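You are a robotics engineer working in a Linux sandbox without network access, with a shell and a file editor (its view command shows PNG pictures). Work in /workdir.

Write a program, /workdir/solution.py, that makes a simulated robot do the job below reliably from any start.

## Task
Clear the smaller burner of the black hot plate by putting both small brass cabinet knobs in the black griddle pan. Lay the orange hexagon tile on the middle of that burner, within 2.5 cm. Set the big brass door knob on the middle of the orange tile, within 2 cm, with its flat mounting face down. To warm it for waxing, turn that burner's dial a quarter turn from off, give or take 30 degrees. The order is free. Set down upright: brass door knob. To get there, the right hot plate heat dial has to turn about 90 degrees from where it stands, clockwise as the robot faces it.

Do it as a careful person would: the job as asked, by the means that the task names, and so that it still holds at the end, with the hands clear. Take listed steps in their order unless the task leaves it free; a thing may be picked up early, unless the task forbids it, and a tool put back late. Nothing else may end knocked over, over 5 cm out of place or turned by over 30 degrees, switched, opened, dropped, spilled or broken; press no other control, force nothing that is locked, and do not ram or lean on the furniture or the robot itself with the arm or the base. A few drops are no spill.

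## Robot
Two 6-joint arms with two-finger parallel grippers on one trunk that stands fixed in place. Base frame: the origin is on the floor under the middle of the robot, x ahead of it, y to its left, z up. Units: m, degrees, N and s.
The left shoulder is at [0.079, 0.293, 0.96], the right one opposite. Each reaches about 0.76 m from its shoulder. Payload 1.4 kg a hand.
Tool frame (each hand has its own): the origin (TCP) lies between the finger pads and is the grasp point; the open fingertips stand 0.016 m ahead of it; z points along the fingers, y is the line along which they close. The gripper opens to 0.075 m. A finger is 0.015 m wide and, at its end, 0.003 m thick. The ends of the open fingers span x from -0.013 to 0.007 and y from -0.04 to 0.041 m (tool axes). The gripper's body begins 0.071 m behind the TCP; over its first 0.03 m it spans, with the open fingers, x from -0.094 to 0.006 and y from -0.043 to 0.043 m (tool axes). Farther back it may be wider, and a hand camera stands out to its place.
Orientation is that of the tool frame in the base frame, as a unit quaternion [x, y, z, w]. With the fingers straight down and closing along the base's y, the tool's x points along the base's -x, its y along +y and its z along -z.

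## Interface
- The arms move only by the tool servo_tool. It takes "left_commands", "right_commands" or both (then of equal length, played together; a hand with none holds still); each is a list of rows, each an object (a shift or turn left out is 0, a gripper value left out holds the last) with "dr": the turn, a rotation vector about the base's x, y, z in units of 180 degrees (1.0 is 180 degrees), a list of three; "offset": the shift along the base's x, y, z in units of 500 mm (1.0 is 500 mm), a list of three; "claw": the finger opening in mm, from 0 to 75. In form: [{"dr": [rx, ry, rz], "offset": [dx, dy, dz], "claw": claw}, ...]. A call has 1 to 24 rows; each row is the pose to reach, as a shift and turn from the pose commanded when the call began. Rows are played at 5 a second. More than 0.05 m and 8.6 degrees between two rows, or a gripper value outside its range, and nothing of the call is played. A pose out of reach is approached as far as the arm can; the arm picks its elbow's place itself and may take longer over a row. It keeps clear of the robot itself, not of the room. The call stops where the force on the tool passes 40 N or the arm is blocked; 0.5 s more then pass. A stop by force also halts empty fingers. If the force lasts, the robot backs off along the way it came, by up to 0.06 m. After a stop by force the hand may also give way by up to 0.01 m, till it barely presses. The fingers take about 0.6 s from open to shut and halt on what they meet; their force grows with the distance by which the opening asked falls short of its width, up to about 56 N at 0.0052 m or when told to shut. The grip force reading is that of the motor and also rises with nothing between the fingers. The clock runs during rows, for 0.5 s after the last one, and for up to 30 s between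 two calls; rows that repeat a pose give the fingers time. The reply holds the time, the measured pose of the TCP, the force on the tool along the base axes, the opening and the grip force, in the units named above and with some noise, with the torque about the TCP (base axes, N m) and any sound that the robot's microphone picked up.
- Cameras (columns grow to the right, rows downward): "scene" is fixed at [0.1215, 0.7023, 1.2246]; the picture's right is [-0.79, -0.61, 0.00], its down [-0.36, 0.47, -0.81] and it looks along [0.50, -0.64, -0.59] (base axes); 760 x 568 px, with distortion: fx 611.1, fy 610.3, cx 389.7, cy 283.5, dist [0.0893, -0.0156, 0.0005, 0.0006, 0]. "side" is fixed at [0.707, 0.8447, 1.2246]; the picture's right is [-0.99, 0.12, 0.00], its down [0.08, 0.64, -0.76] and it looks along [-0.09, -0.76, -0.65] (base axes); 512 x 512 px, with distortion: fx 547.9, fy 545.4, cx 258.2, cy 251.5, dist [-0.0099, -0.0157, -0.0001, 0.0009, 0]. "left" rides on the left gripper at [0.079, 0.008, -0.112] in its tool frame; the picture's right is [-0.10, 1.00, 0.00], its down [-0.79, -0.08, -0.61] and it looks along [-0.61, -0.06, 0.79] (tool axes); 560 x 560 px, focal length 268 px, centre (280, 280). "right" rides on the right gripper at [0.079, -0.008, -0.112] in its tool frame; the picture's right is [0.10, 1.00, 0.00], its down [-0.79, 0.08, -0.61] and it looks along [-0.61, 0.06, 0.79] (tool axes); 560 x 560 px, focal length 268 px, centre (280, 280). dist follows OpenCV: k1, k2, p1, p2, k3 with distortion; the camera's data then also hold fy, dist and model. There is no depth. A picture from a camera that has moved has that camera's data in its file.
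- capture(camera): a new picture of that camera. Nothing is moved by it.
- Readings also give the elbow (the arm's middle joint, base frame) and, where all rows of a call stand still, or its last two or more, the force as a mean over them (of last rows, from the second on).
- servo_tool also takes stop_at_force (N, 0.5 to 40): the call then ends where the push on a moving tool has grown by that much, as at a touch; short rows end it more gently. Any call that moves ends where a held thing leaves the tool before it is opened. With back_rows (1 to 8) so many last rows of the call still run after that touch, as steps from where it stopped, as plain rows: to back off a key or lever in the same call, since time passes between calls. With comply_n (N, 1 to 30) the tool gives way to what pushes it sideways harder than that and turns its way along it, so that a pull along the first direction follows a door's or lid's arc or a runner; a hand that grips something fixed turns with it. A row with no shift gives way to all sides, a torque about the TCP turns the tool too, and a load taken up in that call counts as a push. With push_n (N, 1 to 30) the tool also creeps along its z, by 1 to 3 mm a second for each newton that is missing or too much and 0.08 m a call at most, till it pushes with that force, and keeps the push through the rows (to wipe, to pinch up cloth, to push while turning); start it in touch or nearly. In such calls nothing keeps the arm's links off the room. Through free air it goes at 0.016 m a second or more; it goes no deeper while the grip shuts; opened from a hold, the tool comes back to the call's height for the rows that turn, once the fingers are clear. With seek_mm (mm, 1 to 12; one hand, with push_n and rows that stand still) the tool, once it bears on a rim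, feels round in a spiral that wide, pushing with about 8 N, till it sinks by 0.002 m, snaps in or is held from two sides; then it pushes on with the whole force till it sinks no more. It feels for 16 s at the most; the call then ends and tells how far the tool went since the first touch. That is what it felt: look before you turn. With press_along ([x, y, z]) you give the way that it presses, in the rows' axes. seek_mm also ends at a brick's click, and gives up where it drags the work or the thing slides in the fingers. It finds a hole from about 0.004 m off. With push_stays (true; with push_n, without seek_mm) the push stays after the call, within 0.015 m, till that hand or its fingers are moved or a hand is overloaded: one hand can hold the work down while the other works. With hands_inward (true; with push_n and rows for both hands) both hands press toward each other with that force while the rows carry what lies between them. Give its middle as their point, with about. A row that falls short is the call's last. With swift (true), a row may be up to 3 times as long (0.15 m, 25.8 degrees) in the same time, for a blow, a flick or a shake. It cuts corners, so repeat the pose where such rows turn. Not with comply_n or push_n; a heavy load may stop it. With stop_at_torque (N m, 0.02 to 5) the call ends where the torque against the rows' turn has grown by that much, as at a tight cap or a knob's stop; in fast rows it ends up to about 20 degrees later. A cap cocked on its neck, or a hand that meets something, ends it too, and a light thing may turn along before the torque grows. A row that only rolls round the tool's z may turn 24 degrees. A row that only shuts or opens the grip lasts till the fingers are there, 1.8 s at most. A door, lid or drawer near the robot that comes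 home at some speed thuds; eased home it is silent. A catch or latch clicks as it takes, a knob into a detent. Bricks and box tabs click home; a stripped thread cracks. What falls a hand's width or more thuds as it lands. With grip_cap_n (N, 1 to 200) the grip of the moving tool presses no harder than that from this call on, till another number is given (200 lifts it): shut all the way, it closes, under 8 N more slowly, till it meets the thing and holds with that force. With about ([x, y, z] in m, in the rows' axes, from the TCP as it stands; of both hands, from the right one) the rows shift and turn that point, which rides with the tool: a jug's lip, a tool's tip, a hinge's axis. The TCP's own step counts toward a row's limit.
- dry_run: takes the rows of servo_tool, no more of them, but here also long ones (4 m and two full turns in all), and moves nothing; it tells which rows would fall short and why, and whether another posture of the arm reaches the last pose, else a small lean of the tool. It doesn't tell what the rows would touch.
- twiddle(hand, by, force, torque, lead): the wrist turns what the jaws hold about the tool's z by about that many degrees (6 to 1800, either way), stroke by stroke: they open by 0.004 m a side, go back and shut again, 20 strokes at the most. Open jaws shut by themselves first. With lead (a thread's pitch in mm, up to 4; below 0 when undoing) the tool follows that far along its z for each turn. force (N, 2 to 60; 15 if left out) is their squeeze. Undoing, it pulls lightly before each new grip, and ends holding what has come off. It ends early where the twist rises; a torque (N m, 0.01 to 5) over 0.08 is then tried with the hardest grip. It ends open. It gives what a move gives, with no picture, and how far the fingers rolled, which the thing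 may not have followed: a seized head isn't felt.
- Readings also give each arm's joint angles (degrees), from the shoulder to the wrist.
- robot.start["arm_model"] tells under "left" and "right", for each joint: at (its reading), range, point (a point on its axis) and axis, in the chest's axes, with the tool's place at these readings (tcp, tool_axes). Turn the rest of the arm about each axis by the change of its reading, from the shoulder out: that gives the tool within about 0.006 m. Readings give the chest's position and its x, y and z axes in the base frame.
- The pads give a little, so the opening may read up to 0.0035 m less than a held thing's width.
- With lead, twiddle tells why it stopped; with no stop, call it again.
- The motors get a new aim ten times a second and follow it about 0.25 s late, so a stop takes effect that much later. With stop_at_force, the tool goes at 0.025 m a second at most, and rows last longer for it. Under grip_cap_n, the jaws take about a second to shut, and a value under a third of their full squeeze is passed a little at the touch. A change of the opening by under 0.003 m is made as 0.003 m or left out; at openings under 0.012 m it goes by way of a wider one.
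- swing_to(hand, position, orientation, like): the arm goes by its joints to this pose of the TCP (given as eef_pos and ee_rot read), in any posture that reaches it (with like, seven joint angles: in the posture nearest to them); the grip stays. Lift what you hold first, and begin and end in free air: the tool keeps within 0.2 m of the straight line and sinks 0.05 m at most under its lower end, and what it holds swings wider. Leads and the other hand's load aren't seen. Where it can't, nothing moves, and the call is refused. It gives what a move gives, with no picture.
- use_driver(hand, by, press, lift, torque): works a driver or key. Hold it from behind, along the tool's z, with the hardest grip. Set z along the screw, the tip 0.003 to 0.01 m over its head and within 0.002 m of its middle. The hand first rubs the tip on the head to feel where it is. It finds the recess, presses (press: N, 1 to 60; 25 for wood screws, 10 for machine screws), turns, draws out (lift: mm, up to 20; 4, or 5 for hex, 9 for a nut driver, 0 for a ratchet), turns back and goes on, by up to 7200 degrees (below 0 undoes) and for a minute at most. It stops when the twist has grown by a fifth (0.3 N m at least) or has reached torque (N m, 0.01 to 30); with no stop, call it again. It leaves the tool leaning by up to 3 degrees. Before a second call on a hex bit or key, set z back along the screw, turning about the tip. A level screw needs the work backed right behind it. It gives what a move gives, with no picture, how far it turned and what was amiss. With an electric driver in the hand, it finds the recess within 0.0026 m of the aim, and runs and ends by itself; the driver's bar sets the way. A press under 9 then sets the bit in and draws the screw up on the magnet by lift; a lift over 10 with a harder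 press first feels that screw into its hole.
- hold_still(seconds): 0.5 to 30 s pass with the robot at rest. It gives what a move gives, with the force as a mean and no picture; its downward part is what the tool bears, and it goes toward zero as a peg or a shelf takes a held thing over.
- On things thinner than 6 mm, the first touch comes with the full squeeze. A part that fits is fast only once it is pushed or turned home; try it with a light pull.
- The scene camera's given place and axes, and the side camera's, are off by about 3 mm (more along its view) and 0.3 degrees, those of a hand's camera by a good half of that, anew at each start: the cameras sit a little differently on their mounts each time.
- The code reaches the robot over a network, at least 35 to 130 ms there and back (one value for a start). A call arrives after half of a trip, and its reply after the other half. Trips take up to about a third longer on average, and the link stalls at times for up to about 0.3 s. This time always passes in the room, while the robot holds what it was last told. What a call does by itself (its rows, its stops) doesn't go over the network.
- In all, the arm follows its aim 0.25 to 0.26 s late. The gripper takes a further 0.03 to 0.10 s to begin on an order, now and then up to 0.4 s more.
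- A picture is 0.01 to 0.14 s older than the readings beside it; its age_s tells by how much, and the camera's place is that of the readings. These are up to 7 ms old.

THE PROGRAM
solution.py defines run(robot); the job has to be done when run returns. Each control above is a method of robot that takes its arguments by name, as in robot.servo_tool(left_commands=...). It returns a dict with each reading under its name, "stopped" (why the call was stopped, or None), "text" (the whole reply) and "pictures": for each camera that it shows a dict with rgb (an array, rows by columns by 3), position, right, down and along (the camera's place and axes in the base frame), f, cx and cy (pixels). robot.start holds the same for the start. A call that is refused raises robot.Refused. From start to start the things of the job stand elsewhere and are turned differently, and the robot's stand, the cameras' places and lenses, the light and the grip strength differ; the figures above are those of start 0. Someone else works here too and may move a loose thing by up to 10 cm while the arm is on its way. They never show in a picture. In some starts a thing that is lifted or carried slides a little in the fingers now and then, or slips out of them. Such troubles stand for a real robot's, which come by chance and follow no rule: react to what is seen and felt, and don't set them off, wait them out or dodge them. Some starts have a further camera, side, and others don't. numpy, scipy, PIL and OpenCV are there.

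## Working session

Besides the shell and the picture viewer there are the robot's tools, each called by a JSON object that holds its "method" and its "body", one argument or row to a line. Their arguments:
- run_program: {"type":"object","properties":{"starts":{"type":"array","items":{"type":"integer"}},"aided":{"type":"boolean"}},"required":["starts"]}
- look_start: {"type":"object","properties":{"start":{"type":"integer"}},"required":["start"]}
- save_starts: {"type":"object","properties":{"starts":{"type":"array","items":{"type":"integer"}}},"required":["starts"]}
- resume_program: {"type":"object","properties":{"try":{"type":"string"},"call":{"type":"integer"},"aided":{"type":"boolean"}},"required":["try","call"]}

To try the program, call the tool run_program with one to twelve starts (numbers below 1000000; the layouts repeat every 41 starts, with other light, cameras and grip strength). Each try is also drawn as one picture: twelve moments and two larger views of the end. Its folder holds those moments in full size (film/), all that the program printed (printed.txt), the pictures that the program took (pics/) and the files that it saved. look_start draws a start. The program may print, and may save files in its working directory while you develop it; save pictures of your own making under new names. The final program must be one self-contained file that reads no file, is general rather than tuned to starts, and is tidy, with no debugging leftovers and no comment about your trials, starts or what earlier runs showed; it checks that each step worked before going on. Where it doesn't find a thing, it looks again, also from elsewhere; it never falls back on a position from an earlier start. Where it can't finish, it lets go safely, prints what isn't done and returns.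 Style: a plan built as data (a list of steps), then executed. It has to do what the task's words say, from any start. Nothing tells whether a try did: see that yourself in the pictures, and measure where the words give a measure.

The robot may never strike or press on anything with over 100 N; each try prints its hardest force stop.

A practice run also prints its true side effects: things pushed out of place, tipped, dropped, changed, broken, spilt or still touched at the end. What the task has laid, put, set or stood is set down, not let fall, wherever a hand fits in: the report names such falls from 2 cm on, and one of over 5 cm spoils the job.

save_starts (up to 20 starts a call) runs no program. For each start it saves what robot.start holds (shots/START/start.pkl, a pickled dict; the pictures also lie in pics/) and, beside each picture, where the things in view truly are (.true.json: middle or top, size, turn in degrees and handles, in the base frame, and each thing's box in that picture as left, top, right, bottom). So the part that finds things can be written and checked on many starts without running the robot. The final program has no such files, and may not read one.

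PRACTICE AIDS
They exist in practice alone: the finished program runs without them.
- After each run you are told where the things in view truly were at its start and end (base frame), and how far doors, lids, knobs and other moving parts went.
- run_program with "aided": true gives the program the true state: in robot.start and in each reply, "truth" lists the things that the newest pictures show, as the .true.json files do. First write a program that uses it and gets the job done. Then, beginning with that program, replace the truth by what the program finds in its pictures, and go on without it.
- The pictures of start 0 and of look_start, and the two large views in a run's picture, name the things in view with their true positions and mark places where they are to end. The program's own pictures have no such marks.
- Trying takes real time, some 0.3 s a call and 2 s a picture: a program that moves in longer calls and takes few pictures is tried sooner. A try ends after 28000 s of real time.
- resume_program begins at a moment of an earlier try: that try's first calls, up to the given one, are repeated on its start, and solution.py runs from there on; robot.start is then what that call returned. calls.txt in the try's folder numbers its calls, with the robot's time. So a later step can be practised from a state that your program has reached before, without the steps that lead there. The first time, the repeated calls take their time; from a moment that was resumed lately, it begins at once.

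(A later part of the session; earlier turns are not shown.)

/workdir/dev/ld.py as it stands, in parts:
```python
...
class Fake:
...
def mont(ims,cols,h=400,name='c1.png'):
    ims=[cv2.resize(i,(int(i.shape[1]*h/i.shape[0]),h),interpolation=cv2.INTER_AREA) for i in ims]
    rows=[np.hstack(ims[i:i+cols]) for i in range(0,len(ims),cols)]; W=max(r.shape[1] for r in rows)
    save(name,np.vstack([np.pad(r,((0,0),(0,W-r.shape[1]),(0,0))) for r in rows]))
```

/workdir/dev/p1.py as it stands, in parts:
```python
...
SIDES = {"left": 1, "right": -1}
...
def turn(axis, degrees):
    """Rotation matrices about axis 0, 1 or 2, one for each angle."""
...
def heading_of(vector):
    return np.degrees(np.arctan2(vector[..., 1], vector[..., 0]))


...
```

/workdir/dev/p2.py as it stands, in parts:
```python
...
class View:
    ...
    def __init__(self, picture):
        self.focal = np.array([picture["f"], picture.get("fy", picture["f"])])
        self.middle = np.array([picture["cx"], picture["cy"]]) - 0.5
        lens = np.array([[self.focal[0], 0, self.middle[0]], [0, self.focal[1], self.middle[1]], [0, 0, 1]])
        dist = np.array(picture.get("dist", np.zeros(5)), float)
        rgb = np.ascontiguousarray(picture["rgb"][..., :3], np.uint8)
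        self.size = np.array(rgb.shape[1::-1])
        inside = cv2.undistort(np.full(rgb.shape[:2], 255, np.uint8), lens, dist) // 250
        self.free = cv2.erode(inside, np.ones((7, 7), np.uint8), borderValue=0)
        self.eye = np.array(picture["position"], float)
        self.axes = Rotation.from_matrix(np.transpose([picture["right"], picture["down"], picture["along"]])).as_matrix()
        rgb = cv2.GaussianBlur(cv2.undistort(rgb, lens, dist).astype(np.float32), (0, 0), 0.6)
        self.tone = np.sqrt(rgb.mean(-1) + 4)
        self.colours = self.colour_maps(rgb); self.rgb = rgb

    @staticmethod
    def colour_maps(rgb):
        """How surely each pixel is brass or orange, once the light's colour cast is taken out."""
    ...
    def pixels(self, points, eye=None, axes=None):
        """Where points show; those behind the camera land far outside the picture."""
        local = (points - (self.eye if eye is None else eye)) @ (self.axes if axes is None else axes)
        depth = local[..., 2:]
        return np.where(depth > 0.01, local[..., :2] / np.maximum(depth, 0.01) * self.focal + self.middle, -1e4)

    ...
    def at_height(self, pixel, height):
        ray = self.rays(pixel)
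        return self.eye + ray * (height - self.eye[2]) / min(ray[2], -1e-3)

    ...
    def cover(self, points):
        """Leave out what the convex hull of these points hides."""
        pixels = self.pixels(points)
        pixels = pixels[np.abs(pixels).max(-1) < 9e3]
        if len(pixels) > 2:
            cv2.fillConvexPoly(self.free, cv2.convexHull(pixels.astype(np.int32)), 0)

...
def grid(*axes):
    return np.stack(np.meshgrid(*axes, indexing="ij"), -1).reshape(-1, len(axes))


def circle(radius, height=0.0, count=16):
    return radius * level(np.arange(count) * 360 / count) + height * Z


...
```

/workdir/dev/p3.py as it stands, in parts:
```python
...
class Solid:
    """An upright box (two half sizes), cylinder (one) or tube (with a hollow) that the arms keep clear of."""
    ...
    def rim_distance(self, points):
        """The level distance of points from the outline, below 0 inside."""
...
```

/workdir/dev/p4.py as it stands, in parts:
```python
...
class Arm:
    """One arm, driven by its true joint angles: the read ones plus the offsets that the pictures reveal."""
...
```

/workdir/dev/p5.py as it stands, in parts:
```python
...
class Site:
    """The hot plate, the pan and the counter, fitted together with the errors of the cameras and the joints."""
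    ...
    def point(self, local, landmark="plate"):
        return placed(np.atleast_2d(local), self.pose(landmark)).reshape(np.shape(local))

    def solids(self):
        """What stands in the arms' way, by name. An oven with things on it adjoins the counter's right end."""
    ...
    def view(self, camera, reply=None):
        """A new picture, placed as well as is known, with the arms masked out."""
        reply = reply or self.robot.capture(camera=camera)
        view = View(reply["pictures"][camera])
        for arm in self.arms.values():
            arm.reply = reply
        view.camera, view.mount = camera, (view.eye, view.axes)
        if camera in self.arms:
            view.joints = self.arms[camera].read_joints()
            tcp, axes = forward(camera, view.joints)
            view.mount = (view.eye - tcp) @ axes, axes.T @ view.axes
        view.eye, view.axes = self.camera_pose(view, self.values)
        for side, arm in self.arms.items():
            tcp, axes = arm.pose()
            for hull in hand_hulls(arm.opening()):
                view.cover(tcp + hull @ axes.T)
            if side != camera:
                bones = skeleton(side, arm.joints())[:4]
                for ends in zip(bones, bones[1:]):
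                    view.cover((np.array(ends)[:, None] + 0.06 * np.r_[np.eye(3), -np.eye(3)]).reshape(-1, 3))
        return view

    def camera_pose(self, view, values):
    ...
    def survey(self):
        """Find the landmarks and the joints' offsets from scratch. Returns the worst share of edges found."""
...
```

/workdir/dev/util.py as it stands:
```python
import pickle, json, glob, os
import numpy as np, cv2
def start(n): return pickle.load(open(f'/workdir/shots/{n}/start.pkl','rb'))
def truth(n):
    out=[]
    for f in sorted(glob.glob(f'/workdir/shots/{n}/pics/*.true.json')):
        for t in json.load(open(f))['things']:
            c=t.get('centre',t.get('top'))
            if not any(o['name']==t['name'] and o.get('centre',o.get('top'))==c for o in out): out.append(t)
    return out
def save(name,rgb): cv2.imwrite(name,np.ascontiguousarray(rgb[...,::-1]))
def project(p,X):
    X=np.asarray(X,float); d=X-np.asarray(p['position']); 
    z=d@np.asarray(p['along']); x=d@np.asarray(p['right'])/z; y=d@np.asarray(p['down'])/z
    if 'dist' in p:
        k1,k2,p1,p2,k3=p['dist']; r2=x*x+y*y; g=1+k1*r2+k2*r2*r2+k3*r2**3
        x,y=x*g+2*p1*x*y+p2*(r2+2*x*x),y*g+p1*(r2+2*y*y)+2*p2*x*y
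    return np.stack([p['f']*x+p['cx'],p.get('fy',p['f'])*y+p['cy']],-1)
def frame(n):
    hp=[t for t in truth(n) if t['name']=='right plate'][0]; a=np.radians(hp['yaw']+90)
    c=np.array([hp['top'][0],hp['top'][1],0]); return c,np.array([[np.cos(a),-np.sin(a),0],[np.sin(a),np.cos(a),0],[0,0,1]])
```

```bash
cd /workdir/dev; grep -v truth ../runs/014_start10/printed.txt | cut -c1-200 | head -60; ls ../runs/014_start10/pics | grep right.png | tr '\n' ' '; cat > t8.py <<'E'
from ld import *
ims=[]
for n,cam in ((0,'scene'),(0,'side'),(0,'left'),(0,'right'),(1,'scene'),(1,'side'),(4,'scene'),(4,'right'),(7,'scene'),(7,'left'),(9,'left'),(9,'right')):
    r=Fake(n); arms={s:Arm(r,s) for s in SIDES}; S=Site(r,arms); c,R=frame(n); S.survey()
    v=S.view(cam); P=c+R@[-.14,-.235,.47]; u=v.pixels(P); rr=.075*v.focal[0]/((P-v.eye)@v.axes[:,2]); k=150/rr
    M=np.array([[k,0,150-u[0]*k],[0,k,150-u[1]*k]])
    a=cv2.warpAffine((255*(v.rgb/255.)**.8).astype(np.uint8),M,(300,300),flags=cv2.INTER_CUBIC)
    for p in v.pixels(S.point(grid([-.045,.045],[-.03,.03],[0,.05])+[-.14,-.235,0])): cv2.circle(a,tuple((M@[*p,1]).astype(int)),2,(0,255,0),-1)
    ims.append(a[::-1,::-1] if cam in SIDES else a)
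mont(ims,4,300)
E
python t8.py
```

```text
grip err [ 0.8 -1.2 -0.3] lag [-0.  -0.2  0.6 -0.3 -0.2 -0.2] F [-2.3, 1.0, 2.6] w 0.0274 59.2
grip err [ 0.1 -0.1  0. ] lag [-0.1 -0.  -0.1  0.1 -0.2 -0. ] F [-0.7, -0.2, 2.1] w 0.0274 58.8
the left arm was stopped: stopped in row 7 (left hand): the held thing left the tool; the commanded pose is now the measured one
grip err [-1.3  0.9 -0.3] lag [-0.1  0.1 -0.1 -0.5 -0.2 -0.1] F [-2.2, 0.7, 2.7] w 0.027 58.9
over [ 0.5 -0.8  0.1] [ 0.5 -0.8  0.1] rot [-0.1  0.4 -0.1] sag [-0.2 -0.1  0.5 -0.8 -0.2 -0.3] w 0.0699
hook [-0.5  0.1 -0.5] [-0.5  0.1 -0.5] rot [-0.2  0.1 -0. ] sag [-0.2 -0.1  0.6 -1.  -0.3 -0.4] w 0.0699
pull [-0.5  0.5  0.3] [-0.5  0.5  0.3] rot [-0.  -0.1  0. ] sag [-0.2 -0.2  0.6 -0.9 -0.3 -0.4] w 0.0699
pull [-4.5 -0.2 -1.9] [-0.7 -0.5 -0.8] rot [ 0.1 -0.3  0. ] sag [-0.2 -0.1  0.6 -0.1 -0.3 -0.2] w 0.0699
pull [-3.  -0.3 -1.3] [ 1.1 -0.  -0.9] rot [ 0.1 -0.2 -0.2] sag [-0.1 -0.   0.4  0.2 -0.3 -0.3] w 0.0699
free [2.2 0.7 0.9] [-0.6  0.7  0.3] rot [-0.1 -0.1 -0.2] sag [-0.2 -0.1  0.6 -1.  -0.3 -0.4] w 0.0699
(array([ 29.8084, 101.4562,  97.1921, -76.3484,  21.6797, -69.026 ]), np.float64(0.17468942158124456)) (array([ 33.6272, 103.2031, 100.989 , -80.7135,  24.3018, -66.0096]), np.float64(0.18769191091360
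before [-3.1 -1.9 -0.6] [ 0.3  0.2 -0.6] rot [-0.  -0.6 -0.1] sag [-0.4 -0.3  0.4 -0.6 -0.6 -0.1] w 0.0551
in [-2.3 -1.9 -1.8] [ 0.9  0.7 -0.5] rot [-0.2  0.5 -0.1] sag [-0.4 -0.2  0.5 -0.6 -0.8 -0.3] w 0.0551
half err [-3.  -1.3 -0.1] lag [ 0.1  0.1 -0.7  0.   0.3  0.1] F [-0.6, -0.2, -4.2] w 0.0232 0.3
scooped err [-0.9  0.3 -0.2] lag [ 0.   0.1 -0.2  0.1  0.3 -0.3] F [-1.1, -0.1, -3.7] w 0.0163 0.7
shut err [5.5 0.2 3.7] lag [ 0.2 -0.1  0.4  1.5 -0.4  0.4] F [-0.8, -0.4, 5.3] w 0.0061 58.5
lifted err [-3.3 -2.2 -4.2] lag [ 0.1 -0.3  0.2 -1.   0.1 -0.1] F [0.9, -0.9, -4.7] w 0.0061 59.1
in hand [ 0.0074 -0.0034  0.0534]
down [-1.9 -3.5 -4. ] [-1.7 -1.6 -3.2] rot [ 0.5 -0.4  0.2] sag [-0.2  0.   0.   0.8 -0.4 -0.1] w 0.0061
lowered err [ 0.2 -0.6 -0.6] lag [-0.1  0.2  0.2 -1.  -0.3 -0. ] F [-4.9, -2.9, 7.6] w 0.0285 0.1
out err [ 1.  -0.8 -1.7] lag [ 0.1 -0.6  0.7  0.  -0.1  0.2] F [2.5, 1.6, -4.8] w 0.0285 0.0
goal [0.59  0.015 0.515]
pre [-0.7  1.  -1. ] [-0.8 -0.2 -1. ] rot [ 0.4 -0.  -0.1] sag [-0.2  0.   0.2 -0.6 -0.3 -0.2] w 0.0749
at [-0.9  0.5 -0.6] [-0.9  0.5 -0.6] rot [ 0.2 -0.  -0.1] sag [-0.2  0.   0.3 -0.6 -0.2 -0.2] w 0.0749
grip err [ 0.9 -0.5  0.6] lag [ 0.2  0.   0.3 -0.4  0.3 -0.1] F [-5.2, 0.6, 7.8] w 0.06 59.7
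up err [-15.   -1.3 -13. ] lag [ 0.1 -1.2 -0.1 -1.4  0.1 -0.1] F [2.9, 1.0, -6.4] w 0.06 58.8
up [8.5 0.5 7.6] [1.  0.2 0.9] rot [ 0.1  0.5 -0.1] sag [-0.2 -1.1  0.1 -2.1 -0.2 -0.3] w 0.06
up [1.2 0.3 1.1] [ 0.8 -0.   0.2] rot [-0.  -0.  -0.1] sag [-0.2 -1.1  0.  -2.2 -0.2 -0.3] w 0.06
(array([ 29.3097, 110.3513,   0.    ,  15.901 ,  -1.0864,  -1.295 ]), np.float64(-0.0029354245592699835))
down [ 1.8  0.  -0.1] [ 0.2 -0.3  0.4] rot [ 0.7 -0.7 -0.1] sag [-0.1 -0.9  0.3 -1.5  0.   0. ] w 0.0597
set err [1.5 0.4 1.2] lag [ 0.1 -0.5  1.1 -0.6  0.2  0.1] F [-4.8, -2.4, 4.2] w 0.0597 58.0
open err [1.8 0.3 1.7] lag [ 0.1 -0.4  1.2 -0.6  0.2 -0. ] F [-1.1, 0.0, 1.1] w 0.0749 0.0
(array([ 57.264 , 104.4589,  40.7313,  -0.0881,  51.4205,  26.7737]), np.float64(0.03224988995738809)) (array([ 38.3534, 112.1423,  63.8115, -72.4877,  11.6044,  69.4746]), np.float64(0.07794376824076
pre [ 1.9 -1.4  0.6] [0.6 0.  0.2] rot [ 0.  -0.  -0.2] sag [ 0.  -0.3  0.7 -0.9  0.3 -0.2] w 0.0498
at [11.1  1.2 -3. ] [3.8 3.5 2.7] rot [1.2 0.4 1.5] sag [-1.1  1.3 -4.6  0.6 -0.5 -2. ] w 0.0498
grip err [-2.9 -1.7 -2.6] lag [-0.   0.  -0.5 -0.1  0.5 -0.1] F [-2.4, -1.3, 1.8] w 0.0331 29.4
turned err [-3.1  0.9 -2.9] lag [-0.1 -0.3  0.3 -0.5  0.8  1. ] F [0.7, 3.4, -1.5] w 0.0327 28.6
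turned err [-3.3  2.9 -3.3] lag [-0.3 -0.4  0.6 -0.6  1.1  1.5] F [-0.3, 3.6, -0.1] w 0.0327 29.1
turned err [-3.4  4.5 -1.6] lag [-0.2 -0.1  0.5 -0.4  1.6  2.1] F [1.7, 4.0, 0.8] w 0.0331 29.5
 [-5.2 -7.4 -3.8] [-0.  -1.1 -0.4] rot [-0.4  0.5  0. ] sag [-1.1  1.  -3.1  0.8 -0.2 -1.2] w 0.0498
000_right.png 047_right.png 076_right.png 079_right.png 082_right.png 088_right.png 100_right.png 109_right.png 111_right.png 124_right.png 139_right.png 146_right.png 150_right.png 153_right.png 156_right.png 159_right.png 163_right.png 167_right.png 
```

View /workdir/dev/c1.png

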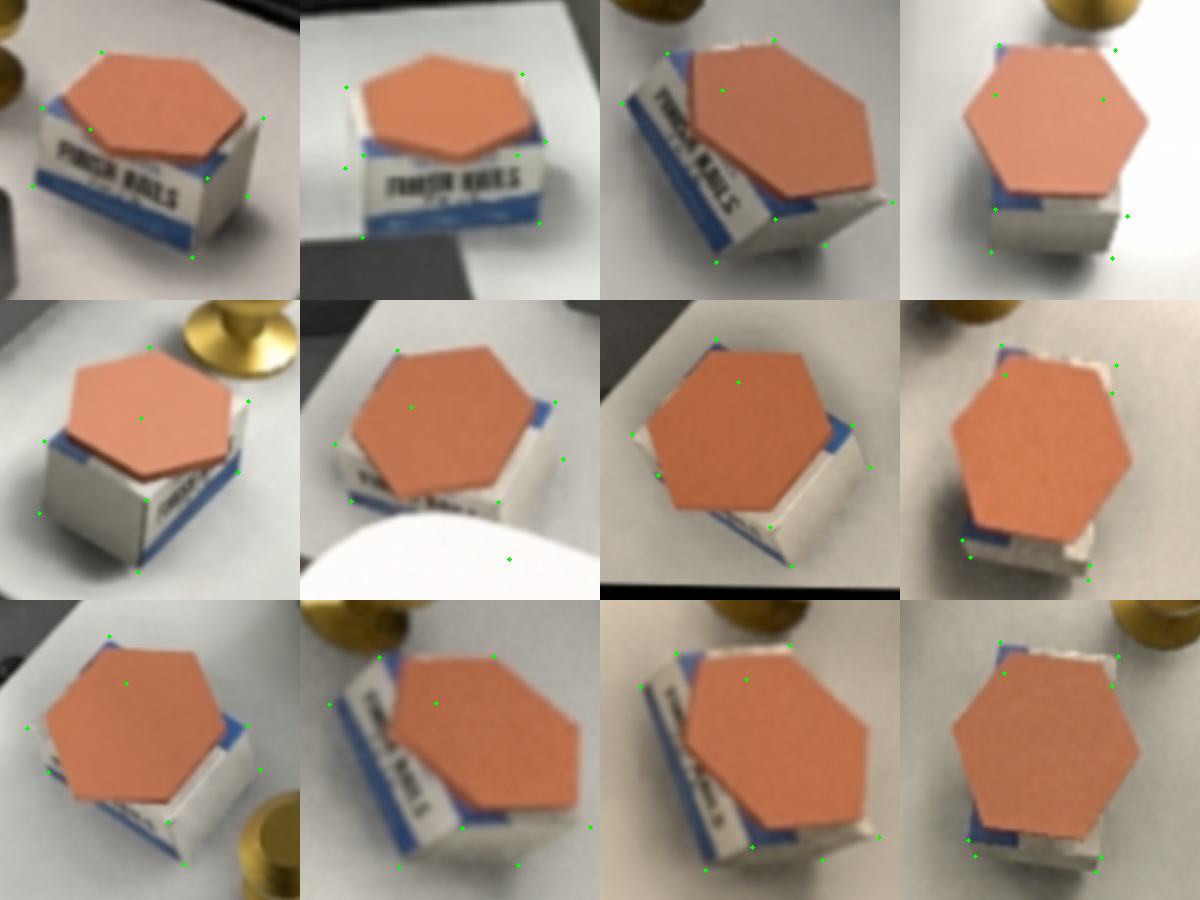

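```bash
cd /workdir/dev; cat > p6.py <<'E'


# ---------------------------------------------------------------- the loose things

BOX_HALF, BOX_HEIGHT, BOX_BAND = (0.045, 0.03), 0.05, 0.013
TILE_CORNER, TILE_FLAT, TILE_THICKNESS = 0.045, 0.039, 0.007


def lathe(*profile):
    """Convex pieces of a round thing, from (radius, height) pairs."""
    return np.array([np.r_[circle(*low), circle(*high)] for low, high in zip(profile, profile[1:])])


@dataclass(eq=False)
class Thing:
    """A loose thing: how it looks, and its middle and axes as last seen."""
    name: str
    colour: str
    pieces: np.ndarray
    middle: np.ndarray = None
    axes: np.ndarray = None

    def __post_init__(self):
        self.radius, self.height = self.pieces[..., 0].max(), self.pieces[..., 2].max()
        self.pieces = self.pieces - self.height / 2 * Z

    def rise(self, axes):
        """How high the middle is above what the thing rests on."""
        return self.height / 2 if abs(axes[2, 2]) > 0.7 else self.radius

    def base(self):
        return self.middle - self.rise(self.axes) * Z

    def solid(self):
        radius = self.radius if abs(self.axes[2, 2]) > 0.7 else np.hypot(self.radius, self.height / 2)
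        return Solid(self.middle, (radius,), self.middle[2] + self.rise(self.axes))

    def overlap(self, view, middle, axes):
        """Of the pixels that it would fill in that pose: the evidence for it, those of its colour, those in sight."""
        pixels = view.pixels(middle + self.pieces @ axes.T)
        low = np.maximum(pixels.min((0, 1)) - 2, 0).astype(int)
        high = np.minimum(pixels.max((0, 1)) + 3, view.size).astype(int)
        if pixels.min() < -9e3 or np.any(high <= low):
            return np.zeros(3)
        mask = np.zeros((high - low)[::-1], np.uint8)
        for piece in (pixels - low) * 16:
            cv2.fillConvexPoly(mask, cv2.convexHull(piece.astype(np.int32)), 255, cv2.LINE_AA, 4)
        window = np.s_[low[1]:high[1], low[0]:high[0]]
        colour, plain = view.colours[self.colour][window] * mask / 255, view.plain[window] * (mask / 255)
        return np.array([colour.sum() - 0.4 * plain.sum(), colour.sum(), colour.sum() + plain.sum()])

    def fit(self, views, pose_of, units):
        """The pose pose_of(values), for values near 0, in which it shows best, and the evidence for that pose."""
        def evidence(values):
            return sum(self.overlap(view, *pose_of(values))[0] for view in views)

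        values = np.zeros(len(units))
        best = evidence(values)
        for size in (8, 4, 2, 1, 0.5):
            for _ in range(4):
                trials = values + size * np.r_[np.diag(units), -np.diag(units)]
                scores = [evidence(trial) for trial in trials]
                if max(scores) <= best:
                    break
                values, best = trials[np.argmax(scores)], max(scores)
        return pose_of(values), best

    def fit_resting(self, views, middle, axes):
        """The same for a thing that may only have slid and turned on its support."""
        units = [0.001, 0.001] + [2.0] * (self.colour == "orange" or abs(axes[2, 2]) < 0.7)
        return self.fit(views, lambda values: (middle + [*values[:2], 0], turn(2, sum(values[2:])) @ axes), units)

    def share(self, views, middle, axes):
        """Which share of it, as far as it is in sight, shows its colour."""
        _, coloured, seen = sum(self.overlap(view, middle, axes) for view in views)
        return coloured / (seen + 25)

    def erase(self, view):
        """Take the thing out of a picture's colour maps, so that it is not found twice."""
        mask = np.zeros_like(view.free)
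        for piece in view.pixels(self.middle + self.pieces @ self.axes.T):
            if piece.min() > -9e3:
                cv2.fillConvexPoly(mask, cv2.convexHull(piece.astype(np.int32)), 1)
        kept = 1 - cv2.dilate(mask, np.ones((7, 7), np.uint8))
        view.colours[self.colour] *= kept
        view.plain *= kept


def make_things():
    knob = lathe((0.0125, 0), (0.015, 0.0045), (0.006, 0.0125), (0.005, 0.021), (0.009, 0.025))
    return [Thing("tile", "orange", np.r_[circle(TILE_CORNER, 0, 6), circle(TILE_CORNER, TILE_THICKNESS, 6)][None]),
            Thing("door knob", "brass", lathe((0.031, 0), (0.031, 0.005), (0.012, 0.012), (0.011, 0.03), (0.024, 0.041),
                                              (0.027, 0.05), (0.016, 0.064))),
            Thing("first cabinet knob", "brass", knob), Thing("second cabinet knob", "brass", knob)]


def support(solids, points):
    """The height of the highest solid under points."""
    return np.max([np.where(solid.rim_distance(points) < 0, solid.top, -1) for solid in solids], axis=0)


def find(thing, views, solids, heights=()):
    """Search pictures for a thing that rests on one of the solids or at one of the heights. Returns its pose."""
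    places = []
    for view in views:
        count, _, stats, centres = cv2.connectedComponentsWithStats(np.uint8(view.colours[thing.colour] > 0.5))
        for centre in centres[1:][stats[1:, cv2.CC_STAT_AREA] > 12]:
            for top in {solid.top for solid in solids} | set(heights):
                place = view.at_height(centre, top + thing.height / 2)
                under = support(solids, place)
                if under == top or top in heights and 0 < under < top:
                    places.append(place)
    places.sort(key=lambda place: -sum(thing.overlap(view, place, np.eye(3))[0] for view in views))
    distinct = [place for index, place in enumerate(places)
                if all(np.linalg.norm(place - other) > 0.008 for other in places[:index])]
    fits = [thing.fit_resting(views, place, np.eye(3)) for place in distinct[:4]]
    if fits:
        pose, _ = max(fits, key=lambda fit: fit[1])
        return pose, thing.share(views, *pose)
    return None, 0
E
python - <<'E'
s=open('/workdir/dev/p5.py').read()
s=s.replace('''                    view.cover((np.array(ends)[:, None] + 0.06 * np.r_[np.eye(3), -np.eye(3)]).reshape(-1, 3))
''','''                    view.cover((np.array(ends)[:, None] + 0.06 * np.r_[np.eye(3), -np.eye(3)]).reshape(-1, 3))
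        view.plain *= view.free
''')
open('/workdir/dev/p5.py','w').write(s)
s=open('/workdir/dev/p2.py').read()
s=s.replace("self.colours = self.colour_maps(rgb); self.rgb = rgb\n","self.colours = self.colour_maps(rgb); self.rgb = rgb\n        self.plain = (1 - sum(self.colours.values())) * (rgb.max(-1) < 240)\n")
open('/workdir/dev/p2.py','w').write(s)
E
cat > t10.py <<'E'
from ld import *
E=[]
for n in eval(sys.argv[2]):
    r=Fake(n,sys.argv[1]=='2'); arms={s:Arm(r,s) for s in SIDES}; S=Site(r,arms); c,R=frame(n)
    sh,V,H=S.survey(); T=truth(n); t0=time.time(); out=[]; so=S.solids(); so=[so[k] for k in ('counter','plate','burner','pan')]; row=[]
    for th,nm in zip(make_things(),('hexagon floor tile','brass door knob','cabinet knob','cabinet knob')):
        pose,share=find(th,V+H,so,[S.pose('plate')[2]+.05]*(th.name=='tile'))
        if pose is None: out+=['NONE']; row+=[np.nan]*3; continue
        th.middle,th.axes=pose
        for v in V+H: th.erase(v)
        loc=(th.middle-S.pose('plate')[:3])@turn(2,S.pose('plate')[3])
        e=min([(loc-(np.array(t['centre'])-c-.44*Z)@R)*1e3 for t in T if t['name']==nm],key=np.linalg.norm); row+=list(e)
        out+=[e[:2] if abs(e[2])<2 else e,int(share*100)]
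        if th.name=='tile': out+=['%.1f'%((heading_of(th.axes[:,0])-S.pose('plate')[3])%60-30)]
    print(n,*out,'%.1f'%(time.time()-t0)); E.append(row)
print(np.nanmedian(E,0),np.nanstd(E,0))
E
export OMP_NUM_THREADS=1; (python t10.py 2 "range(25)" > o2.txt & python t10.py 1 "range(25,55)" > o1.txt; wait); cat o2.txt; echo; cat o1.txt
```

```text
Traceback (most recent call last):
  File "/workdir/dev/t10.py", line 7, in <module>
    pose,share=find(th,V+H,so,[S.pose('plate')[2]+.05]*(th.name=='tile'))
               ~~~~^^^^^^^^^^^^^^^^^^^^^^^^^^^^^^^^^^^^^^^^^^^^^^^^^^^^^^
  File "<string>", line 756, in find
  File "<string>", line 710, in fit_resting
TypeError: can't multiply sequence by non-int of type 'numpy.bool'
Traceback (most recent call last):
  File "/workdir/dev/t10.py", line 7, in <module>
    pose,share=find(th,V+H,so,[S.pose('plate')[2]+.05]*(th.name=='tile'))
               ~~~~^^^^^^^^^^^^^^^^^^^^^^^^^^^^^^^^^^^^^^^^^^^^^^^^^^^^^^
  File "<string>", line 756, in find
  File "<string>", line 710, in fit_resting
TypeError: can't multiply sequence by non-int of type 'numpy.bool'
```

```bash
cd /workdir/dev; sed -i 's/units = \[0.001, 0.001\] + \[2.0\] \* (self.colour == "orange" or abs(axes\[2, 2\]) < 0.7)/units = [0.001, 0.001] if self.colour == "brass" and abs(axes[2, 2]) > 0.7 else [0.001, 0.001, 2.0]/' p6.py
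export OMP_NUM_THREADS=1; (python t10.py 2 "range(25)" > o2.txt & python t10.py 1 "range(25,55)" > o1.txt; wait); cat o2.txt; echo; cat o1.txt
```

```text
0 [ 0.8 -0.1] 91 -1.1 [ 1.7 -1. ] 83 [0.5 0.6] 80 [0.9 1. ] 80 0.4
1 [ 0.4 -1.2] 93 1.0 [-0.7 -1.1] 87 [1.3 0.7] 75 [1.7 0.2] 74 0.4
2 [-0.2  0.3] 92 0.0 [ 0.3 -0.5] 83 [1.1 0.2] 91 [1.  0.6] 93 0.4
3 [-0.   1.1] 92 -2.0 [-0.1 -0.5] 84 [1.3 0.8] 87 [1.5 0.6] 91 0.4
4 [-0.1 -0.5] 95 1.0 [2.3 0.2] 85 [2.3 2.2] 89 [2.4 3.5] 83 0.5
5 [ 0.5 -0.2] 92 -0.9 [0.9 1.4] 80 [0.7 0.3] 86 [1.1 0.5] 90 0.3
6 [-0.6  0.2] 93 -1.0 [-1.  -0.5] 78 [ 0.1 -0.3] 91 [-0.5 -0.7] 89 0.4
7 [ 0.5 -1.7] 90 0.3 [-0.1 -1.1] 87 [ 0.5 -0.4] 94 [ 0.8 -0.3] 92 0.4
8 [-0.7 -0.1] 94 -0.2 [ 0.7 -0.6] 87 [1.9 0.9] 91 [2.6 0.2] 89 0.4
9 [-0.7  0.4] 93 -1.0 [0.6 0. ] 86 [0.4 0.4] 91 [0.1 0. ] 90 0.4
10 [-0.4 -1.2] 93 0.1 [ 0.6 -0.8] 84 [ 1.3 -0.4] 78 [0.8 0.5] 86 0.5
11 [ 0.4 -0.3] 93 -1.1 [0.8 0. ] 88 [2.  0.3] 89 [ 1.3 -0. ] 81 0.4
12 [-0.2  0.6] 93 -1.0 [-0.9 -0.2] 80 [0.7 0.3] 81 [0.4 0.5] 77 0.3
13 [-0.2  0.7] 92 -0.1 [ 0.4 -0.6] 78 [0.6 0.9] 87 [1.3 0.5] 82 0.3
14 [-0.1  0.7] 92 -0.9 [0.7 0.9] 82 [ 0.7 -0.1] 88 [ 0.7 -0.1] 91 0.4
15 [-0.5  0.3] 92 -0.1 [ 0.4 -0.7] 90 [-0.2 -0.2] 95 [-0.1  0.1] 94 0.3
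16 [-0.1  0. ] 94 -2.0 [-0.5 -1.6] 84 [0.5 0.2] 80 [0.9 0.2] 78 0.4
17 [-0.1 -0. ] 93 0.2 [ 0.7 -1.4] 88 [1.  0.3] 93 [ 0.7 -0.3] 93 0.4
18 [ 0.5 -1.3] 91 -0.8 [ 0.9 -2. ] 82 [1.  0.3] 88 [ 0.3 -0. ] 87 0.4
19 [-0.7 -1. ] 93 -0.0 [ 0.5 -1.3] 89 [ 0.2 -0. ] 93 [-0.3  0.5] 93 0.4
20 [-0.   0.4] 91 -0.9 [ 1.4 -0. ] 86 [1.  0.2] 91 [ 0.6 -0.1] 87 0.5
21 [-0.2  1.4] 93 0.2 [-0.4  1.3] 86 [0.9 1.2] 85 [0.8 0.6] 82 0.4
22 [0.9 0. ] 93 -1.2 [ 1.5 -0.9] 83 [2.3 1.7] 77 [3.4 0.9] 78 0.4
23 [0.2 0.2] 91 -1.1 [0.1 0.7] 76 [ 0.4 -0. ] 93 [ 1.1 -0.2] 87 0.3
24 [-0.7  0.6] 94 -0.9 [-0.3  0.6] 86 [0.8 0.3] 95 [0.6 0.2] 92 0.4
[-0.1  0.   0.5  0.5 -0.5  0.   0.8  0.3  0.5  0.8  0.2  0.5] [0.4 0.8 0.  0.8 0.9 0.  0.6 0.6 0.  0.9 0.7 0. ]

25 [0.5 1.7] 90 0.0 [0.5 1.4] 75 [1.5 0.4] 90 [0.4 1. ] 86 0.3
26 [0.3 0.8] 93 -1.1 [-0.3  0.3] 85 [0.7 0.2] 87 [ 0.8 -0.4] 90 0.3
27 [0.3 2.4] 91 1.0 [0.9 2.5] 79 [0.7 0.3] 82 [0.7 1. ] 83 0.3
28 [ 0.3 -0.8] 93 -0.9 [-32.  323.7  75. ] 30 [  41.6 -320.7  -74.5] 96 [  66.  -306.8  -74.5] 92 0.3
29 [ 0.2 -4.1] 90 1.0 [ 0.6 -3.4] 85 [ 1.7 -2.7] 82 [ 1.7 -1.3] 80 0.3
30 [-0.6  0.8] 92 -1.0 [0.6 0.5] 71 [0.4 0.4] 91 [0.9 1.1] 90 0.3
31 [1.  1.1] 90 0.0 [1.  0.6] 85 [1.3 0.8] 86 [0.7 1.5] 87 0.3
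32 [1.1 0.5] 89 -0.1 [ 0.8 -0.3] 87 [ 0.4 -0.1] 81 [ 0.3 -0.1] 87 0.3
33 [ 0.3 -2.7] 91 -1.0 [-0.2 -2.4] 85 [ 2.2 -2.3] 86 [ 1.  -2.7] 85 0.2
34 [0.4 0.1] 92 0.3 [ 0.7 -0.1] 83 [ 0.6 -1.1] 87 [ 0.8 -0.6] 88 0.3
35 [ 0.8 -0. ] 93 -0.2 [1.3 0.7] 87 [1.3 0.5] 86 [1.1 0.1] 84 0.3
36 [0.4 0.7] 93 -1.1 [ 0.9 -0. ] 86 [0.9 0.3] 84 [1.6 0.2] 85 0.3
37 [0.5 0.9] 93 0.1 [-0.7  1.2] 89 [0.5 0. ] 88 [ 0.4 -0.3] 83 0.3
38 [-0.1  1.4] 92 0.6 [1.2 1.5] 79 [1.7 0.8] 79 [0.9 0.6] 74 0.3
39 [-0.8  0.4] 92 -1.9 [0.5 0.3] 82 [2.6 0.5] 90 [-0.1 -0.1] 70 0.3
40 [0.2 0.5] 93 -0.3 [0.7 1.7] 83 [ 1.3 -0. ] 93 [1.5 0.2] 91 0.3
41 [ 0.  -0.3] 91 -0.1 [ 0.1 -0.3] 86 [ 0.1 -0.4] 88 [ 0.7 -0.8] 84 0.3
42 [-0.7 -1.3] 91 -1.3 [-0.5 -1.7] 88 [0.7 0.2] 92 [ 0.3 -0.6] 91 0.3
43 [-0.7  1.3] 91 -1.1 [1.  1.1] 78 [ 0.4 -0. ] 83 [ 0.3 -0. ] 76 0.2
44 [1.3 1.1] 91 0.0 [ 0.4 -0.4] 82 [1.8 1.5] 82 [1.9 1.1] 83 0.3
45 [-0.   0.8] 95 -1.0 [ 0.1 -2.3] 74 [0.2 0.1] 85 [1.1 0.8] 77 0.4
46 [-0.1  0.9] 91 -1.1 [1.3 2.2] 79 [1.  0.7] 91 [0.8 0.6] 87 0.2
47 [ 0.6 -4.8] 88 -4.0 [ 1.4 -2.2] 82 [2.8 0.8] 87 [1.2 1.5] 82 0.2
48 [ 1.3 -1.5] 90 -0.6 [ 0.6 -0.5] 76 [1.6 1.1] 80 [1.  0.5] 81 0.2
49 [ 0.1 -0.5] 91 0.3 [ 1.4 -1.1] 76 [ 1.  -0.3] 86 [-0.2  0.1] 86 0.3
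50 [-0.5  0.3] 93 -1.9 [ 0.6 -0.3] 85 [0.6 0.8] 91 [0.8 1. ] 88 0.2
51 [0.2 0.6] 91 0.1 [1.8 0.6] 86 [1.3 0. ] 85 [1.  0.2] 88 0.3
52 [1.  0.8] 91 -0.1 [ 0.5 -1. ] 83 [1.8 0.8] 85 [2.2 0.2] 83 0.2
53 [0.5 0.4] 93 -0.1 [1.9 0.9] 84 [2.5 0.8] 77 [0.3 1.1] 68 0.4
54 [0.1 0.4] 92 -0.9 [0.7 0.9] 82 [1.3 0.6] 85 [1.2 0.7] 82 0.3
[0.3 0.5 0.5 0.6 0.3 0.  1.3 0.3 0.5 0.8 0.2 0.5] [ 0.6  1.6  0.   5.9 58.1 13.5  7.3 57.6 13.5 11.7 55.1 13.5]
```

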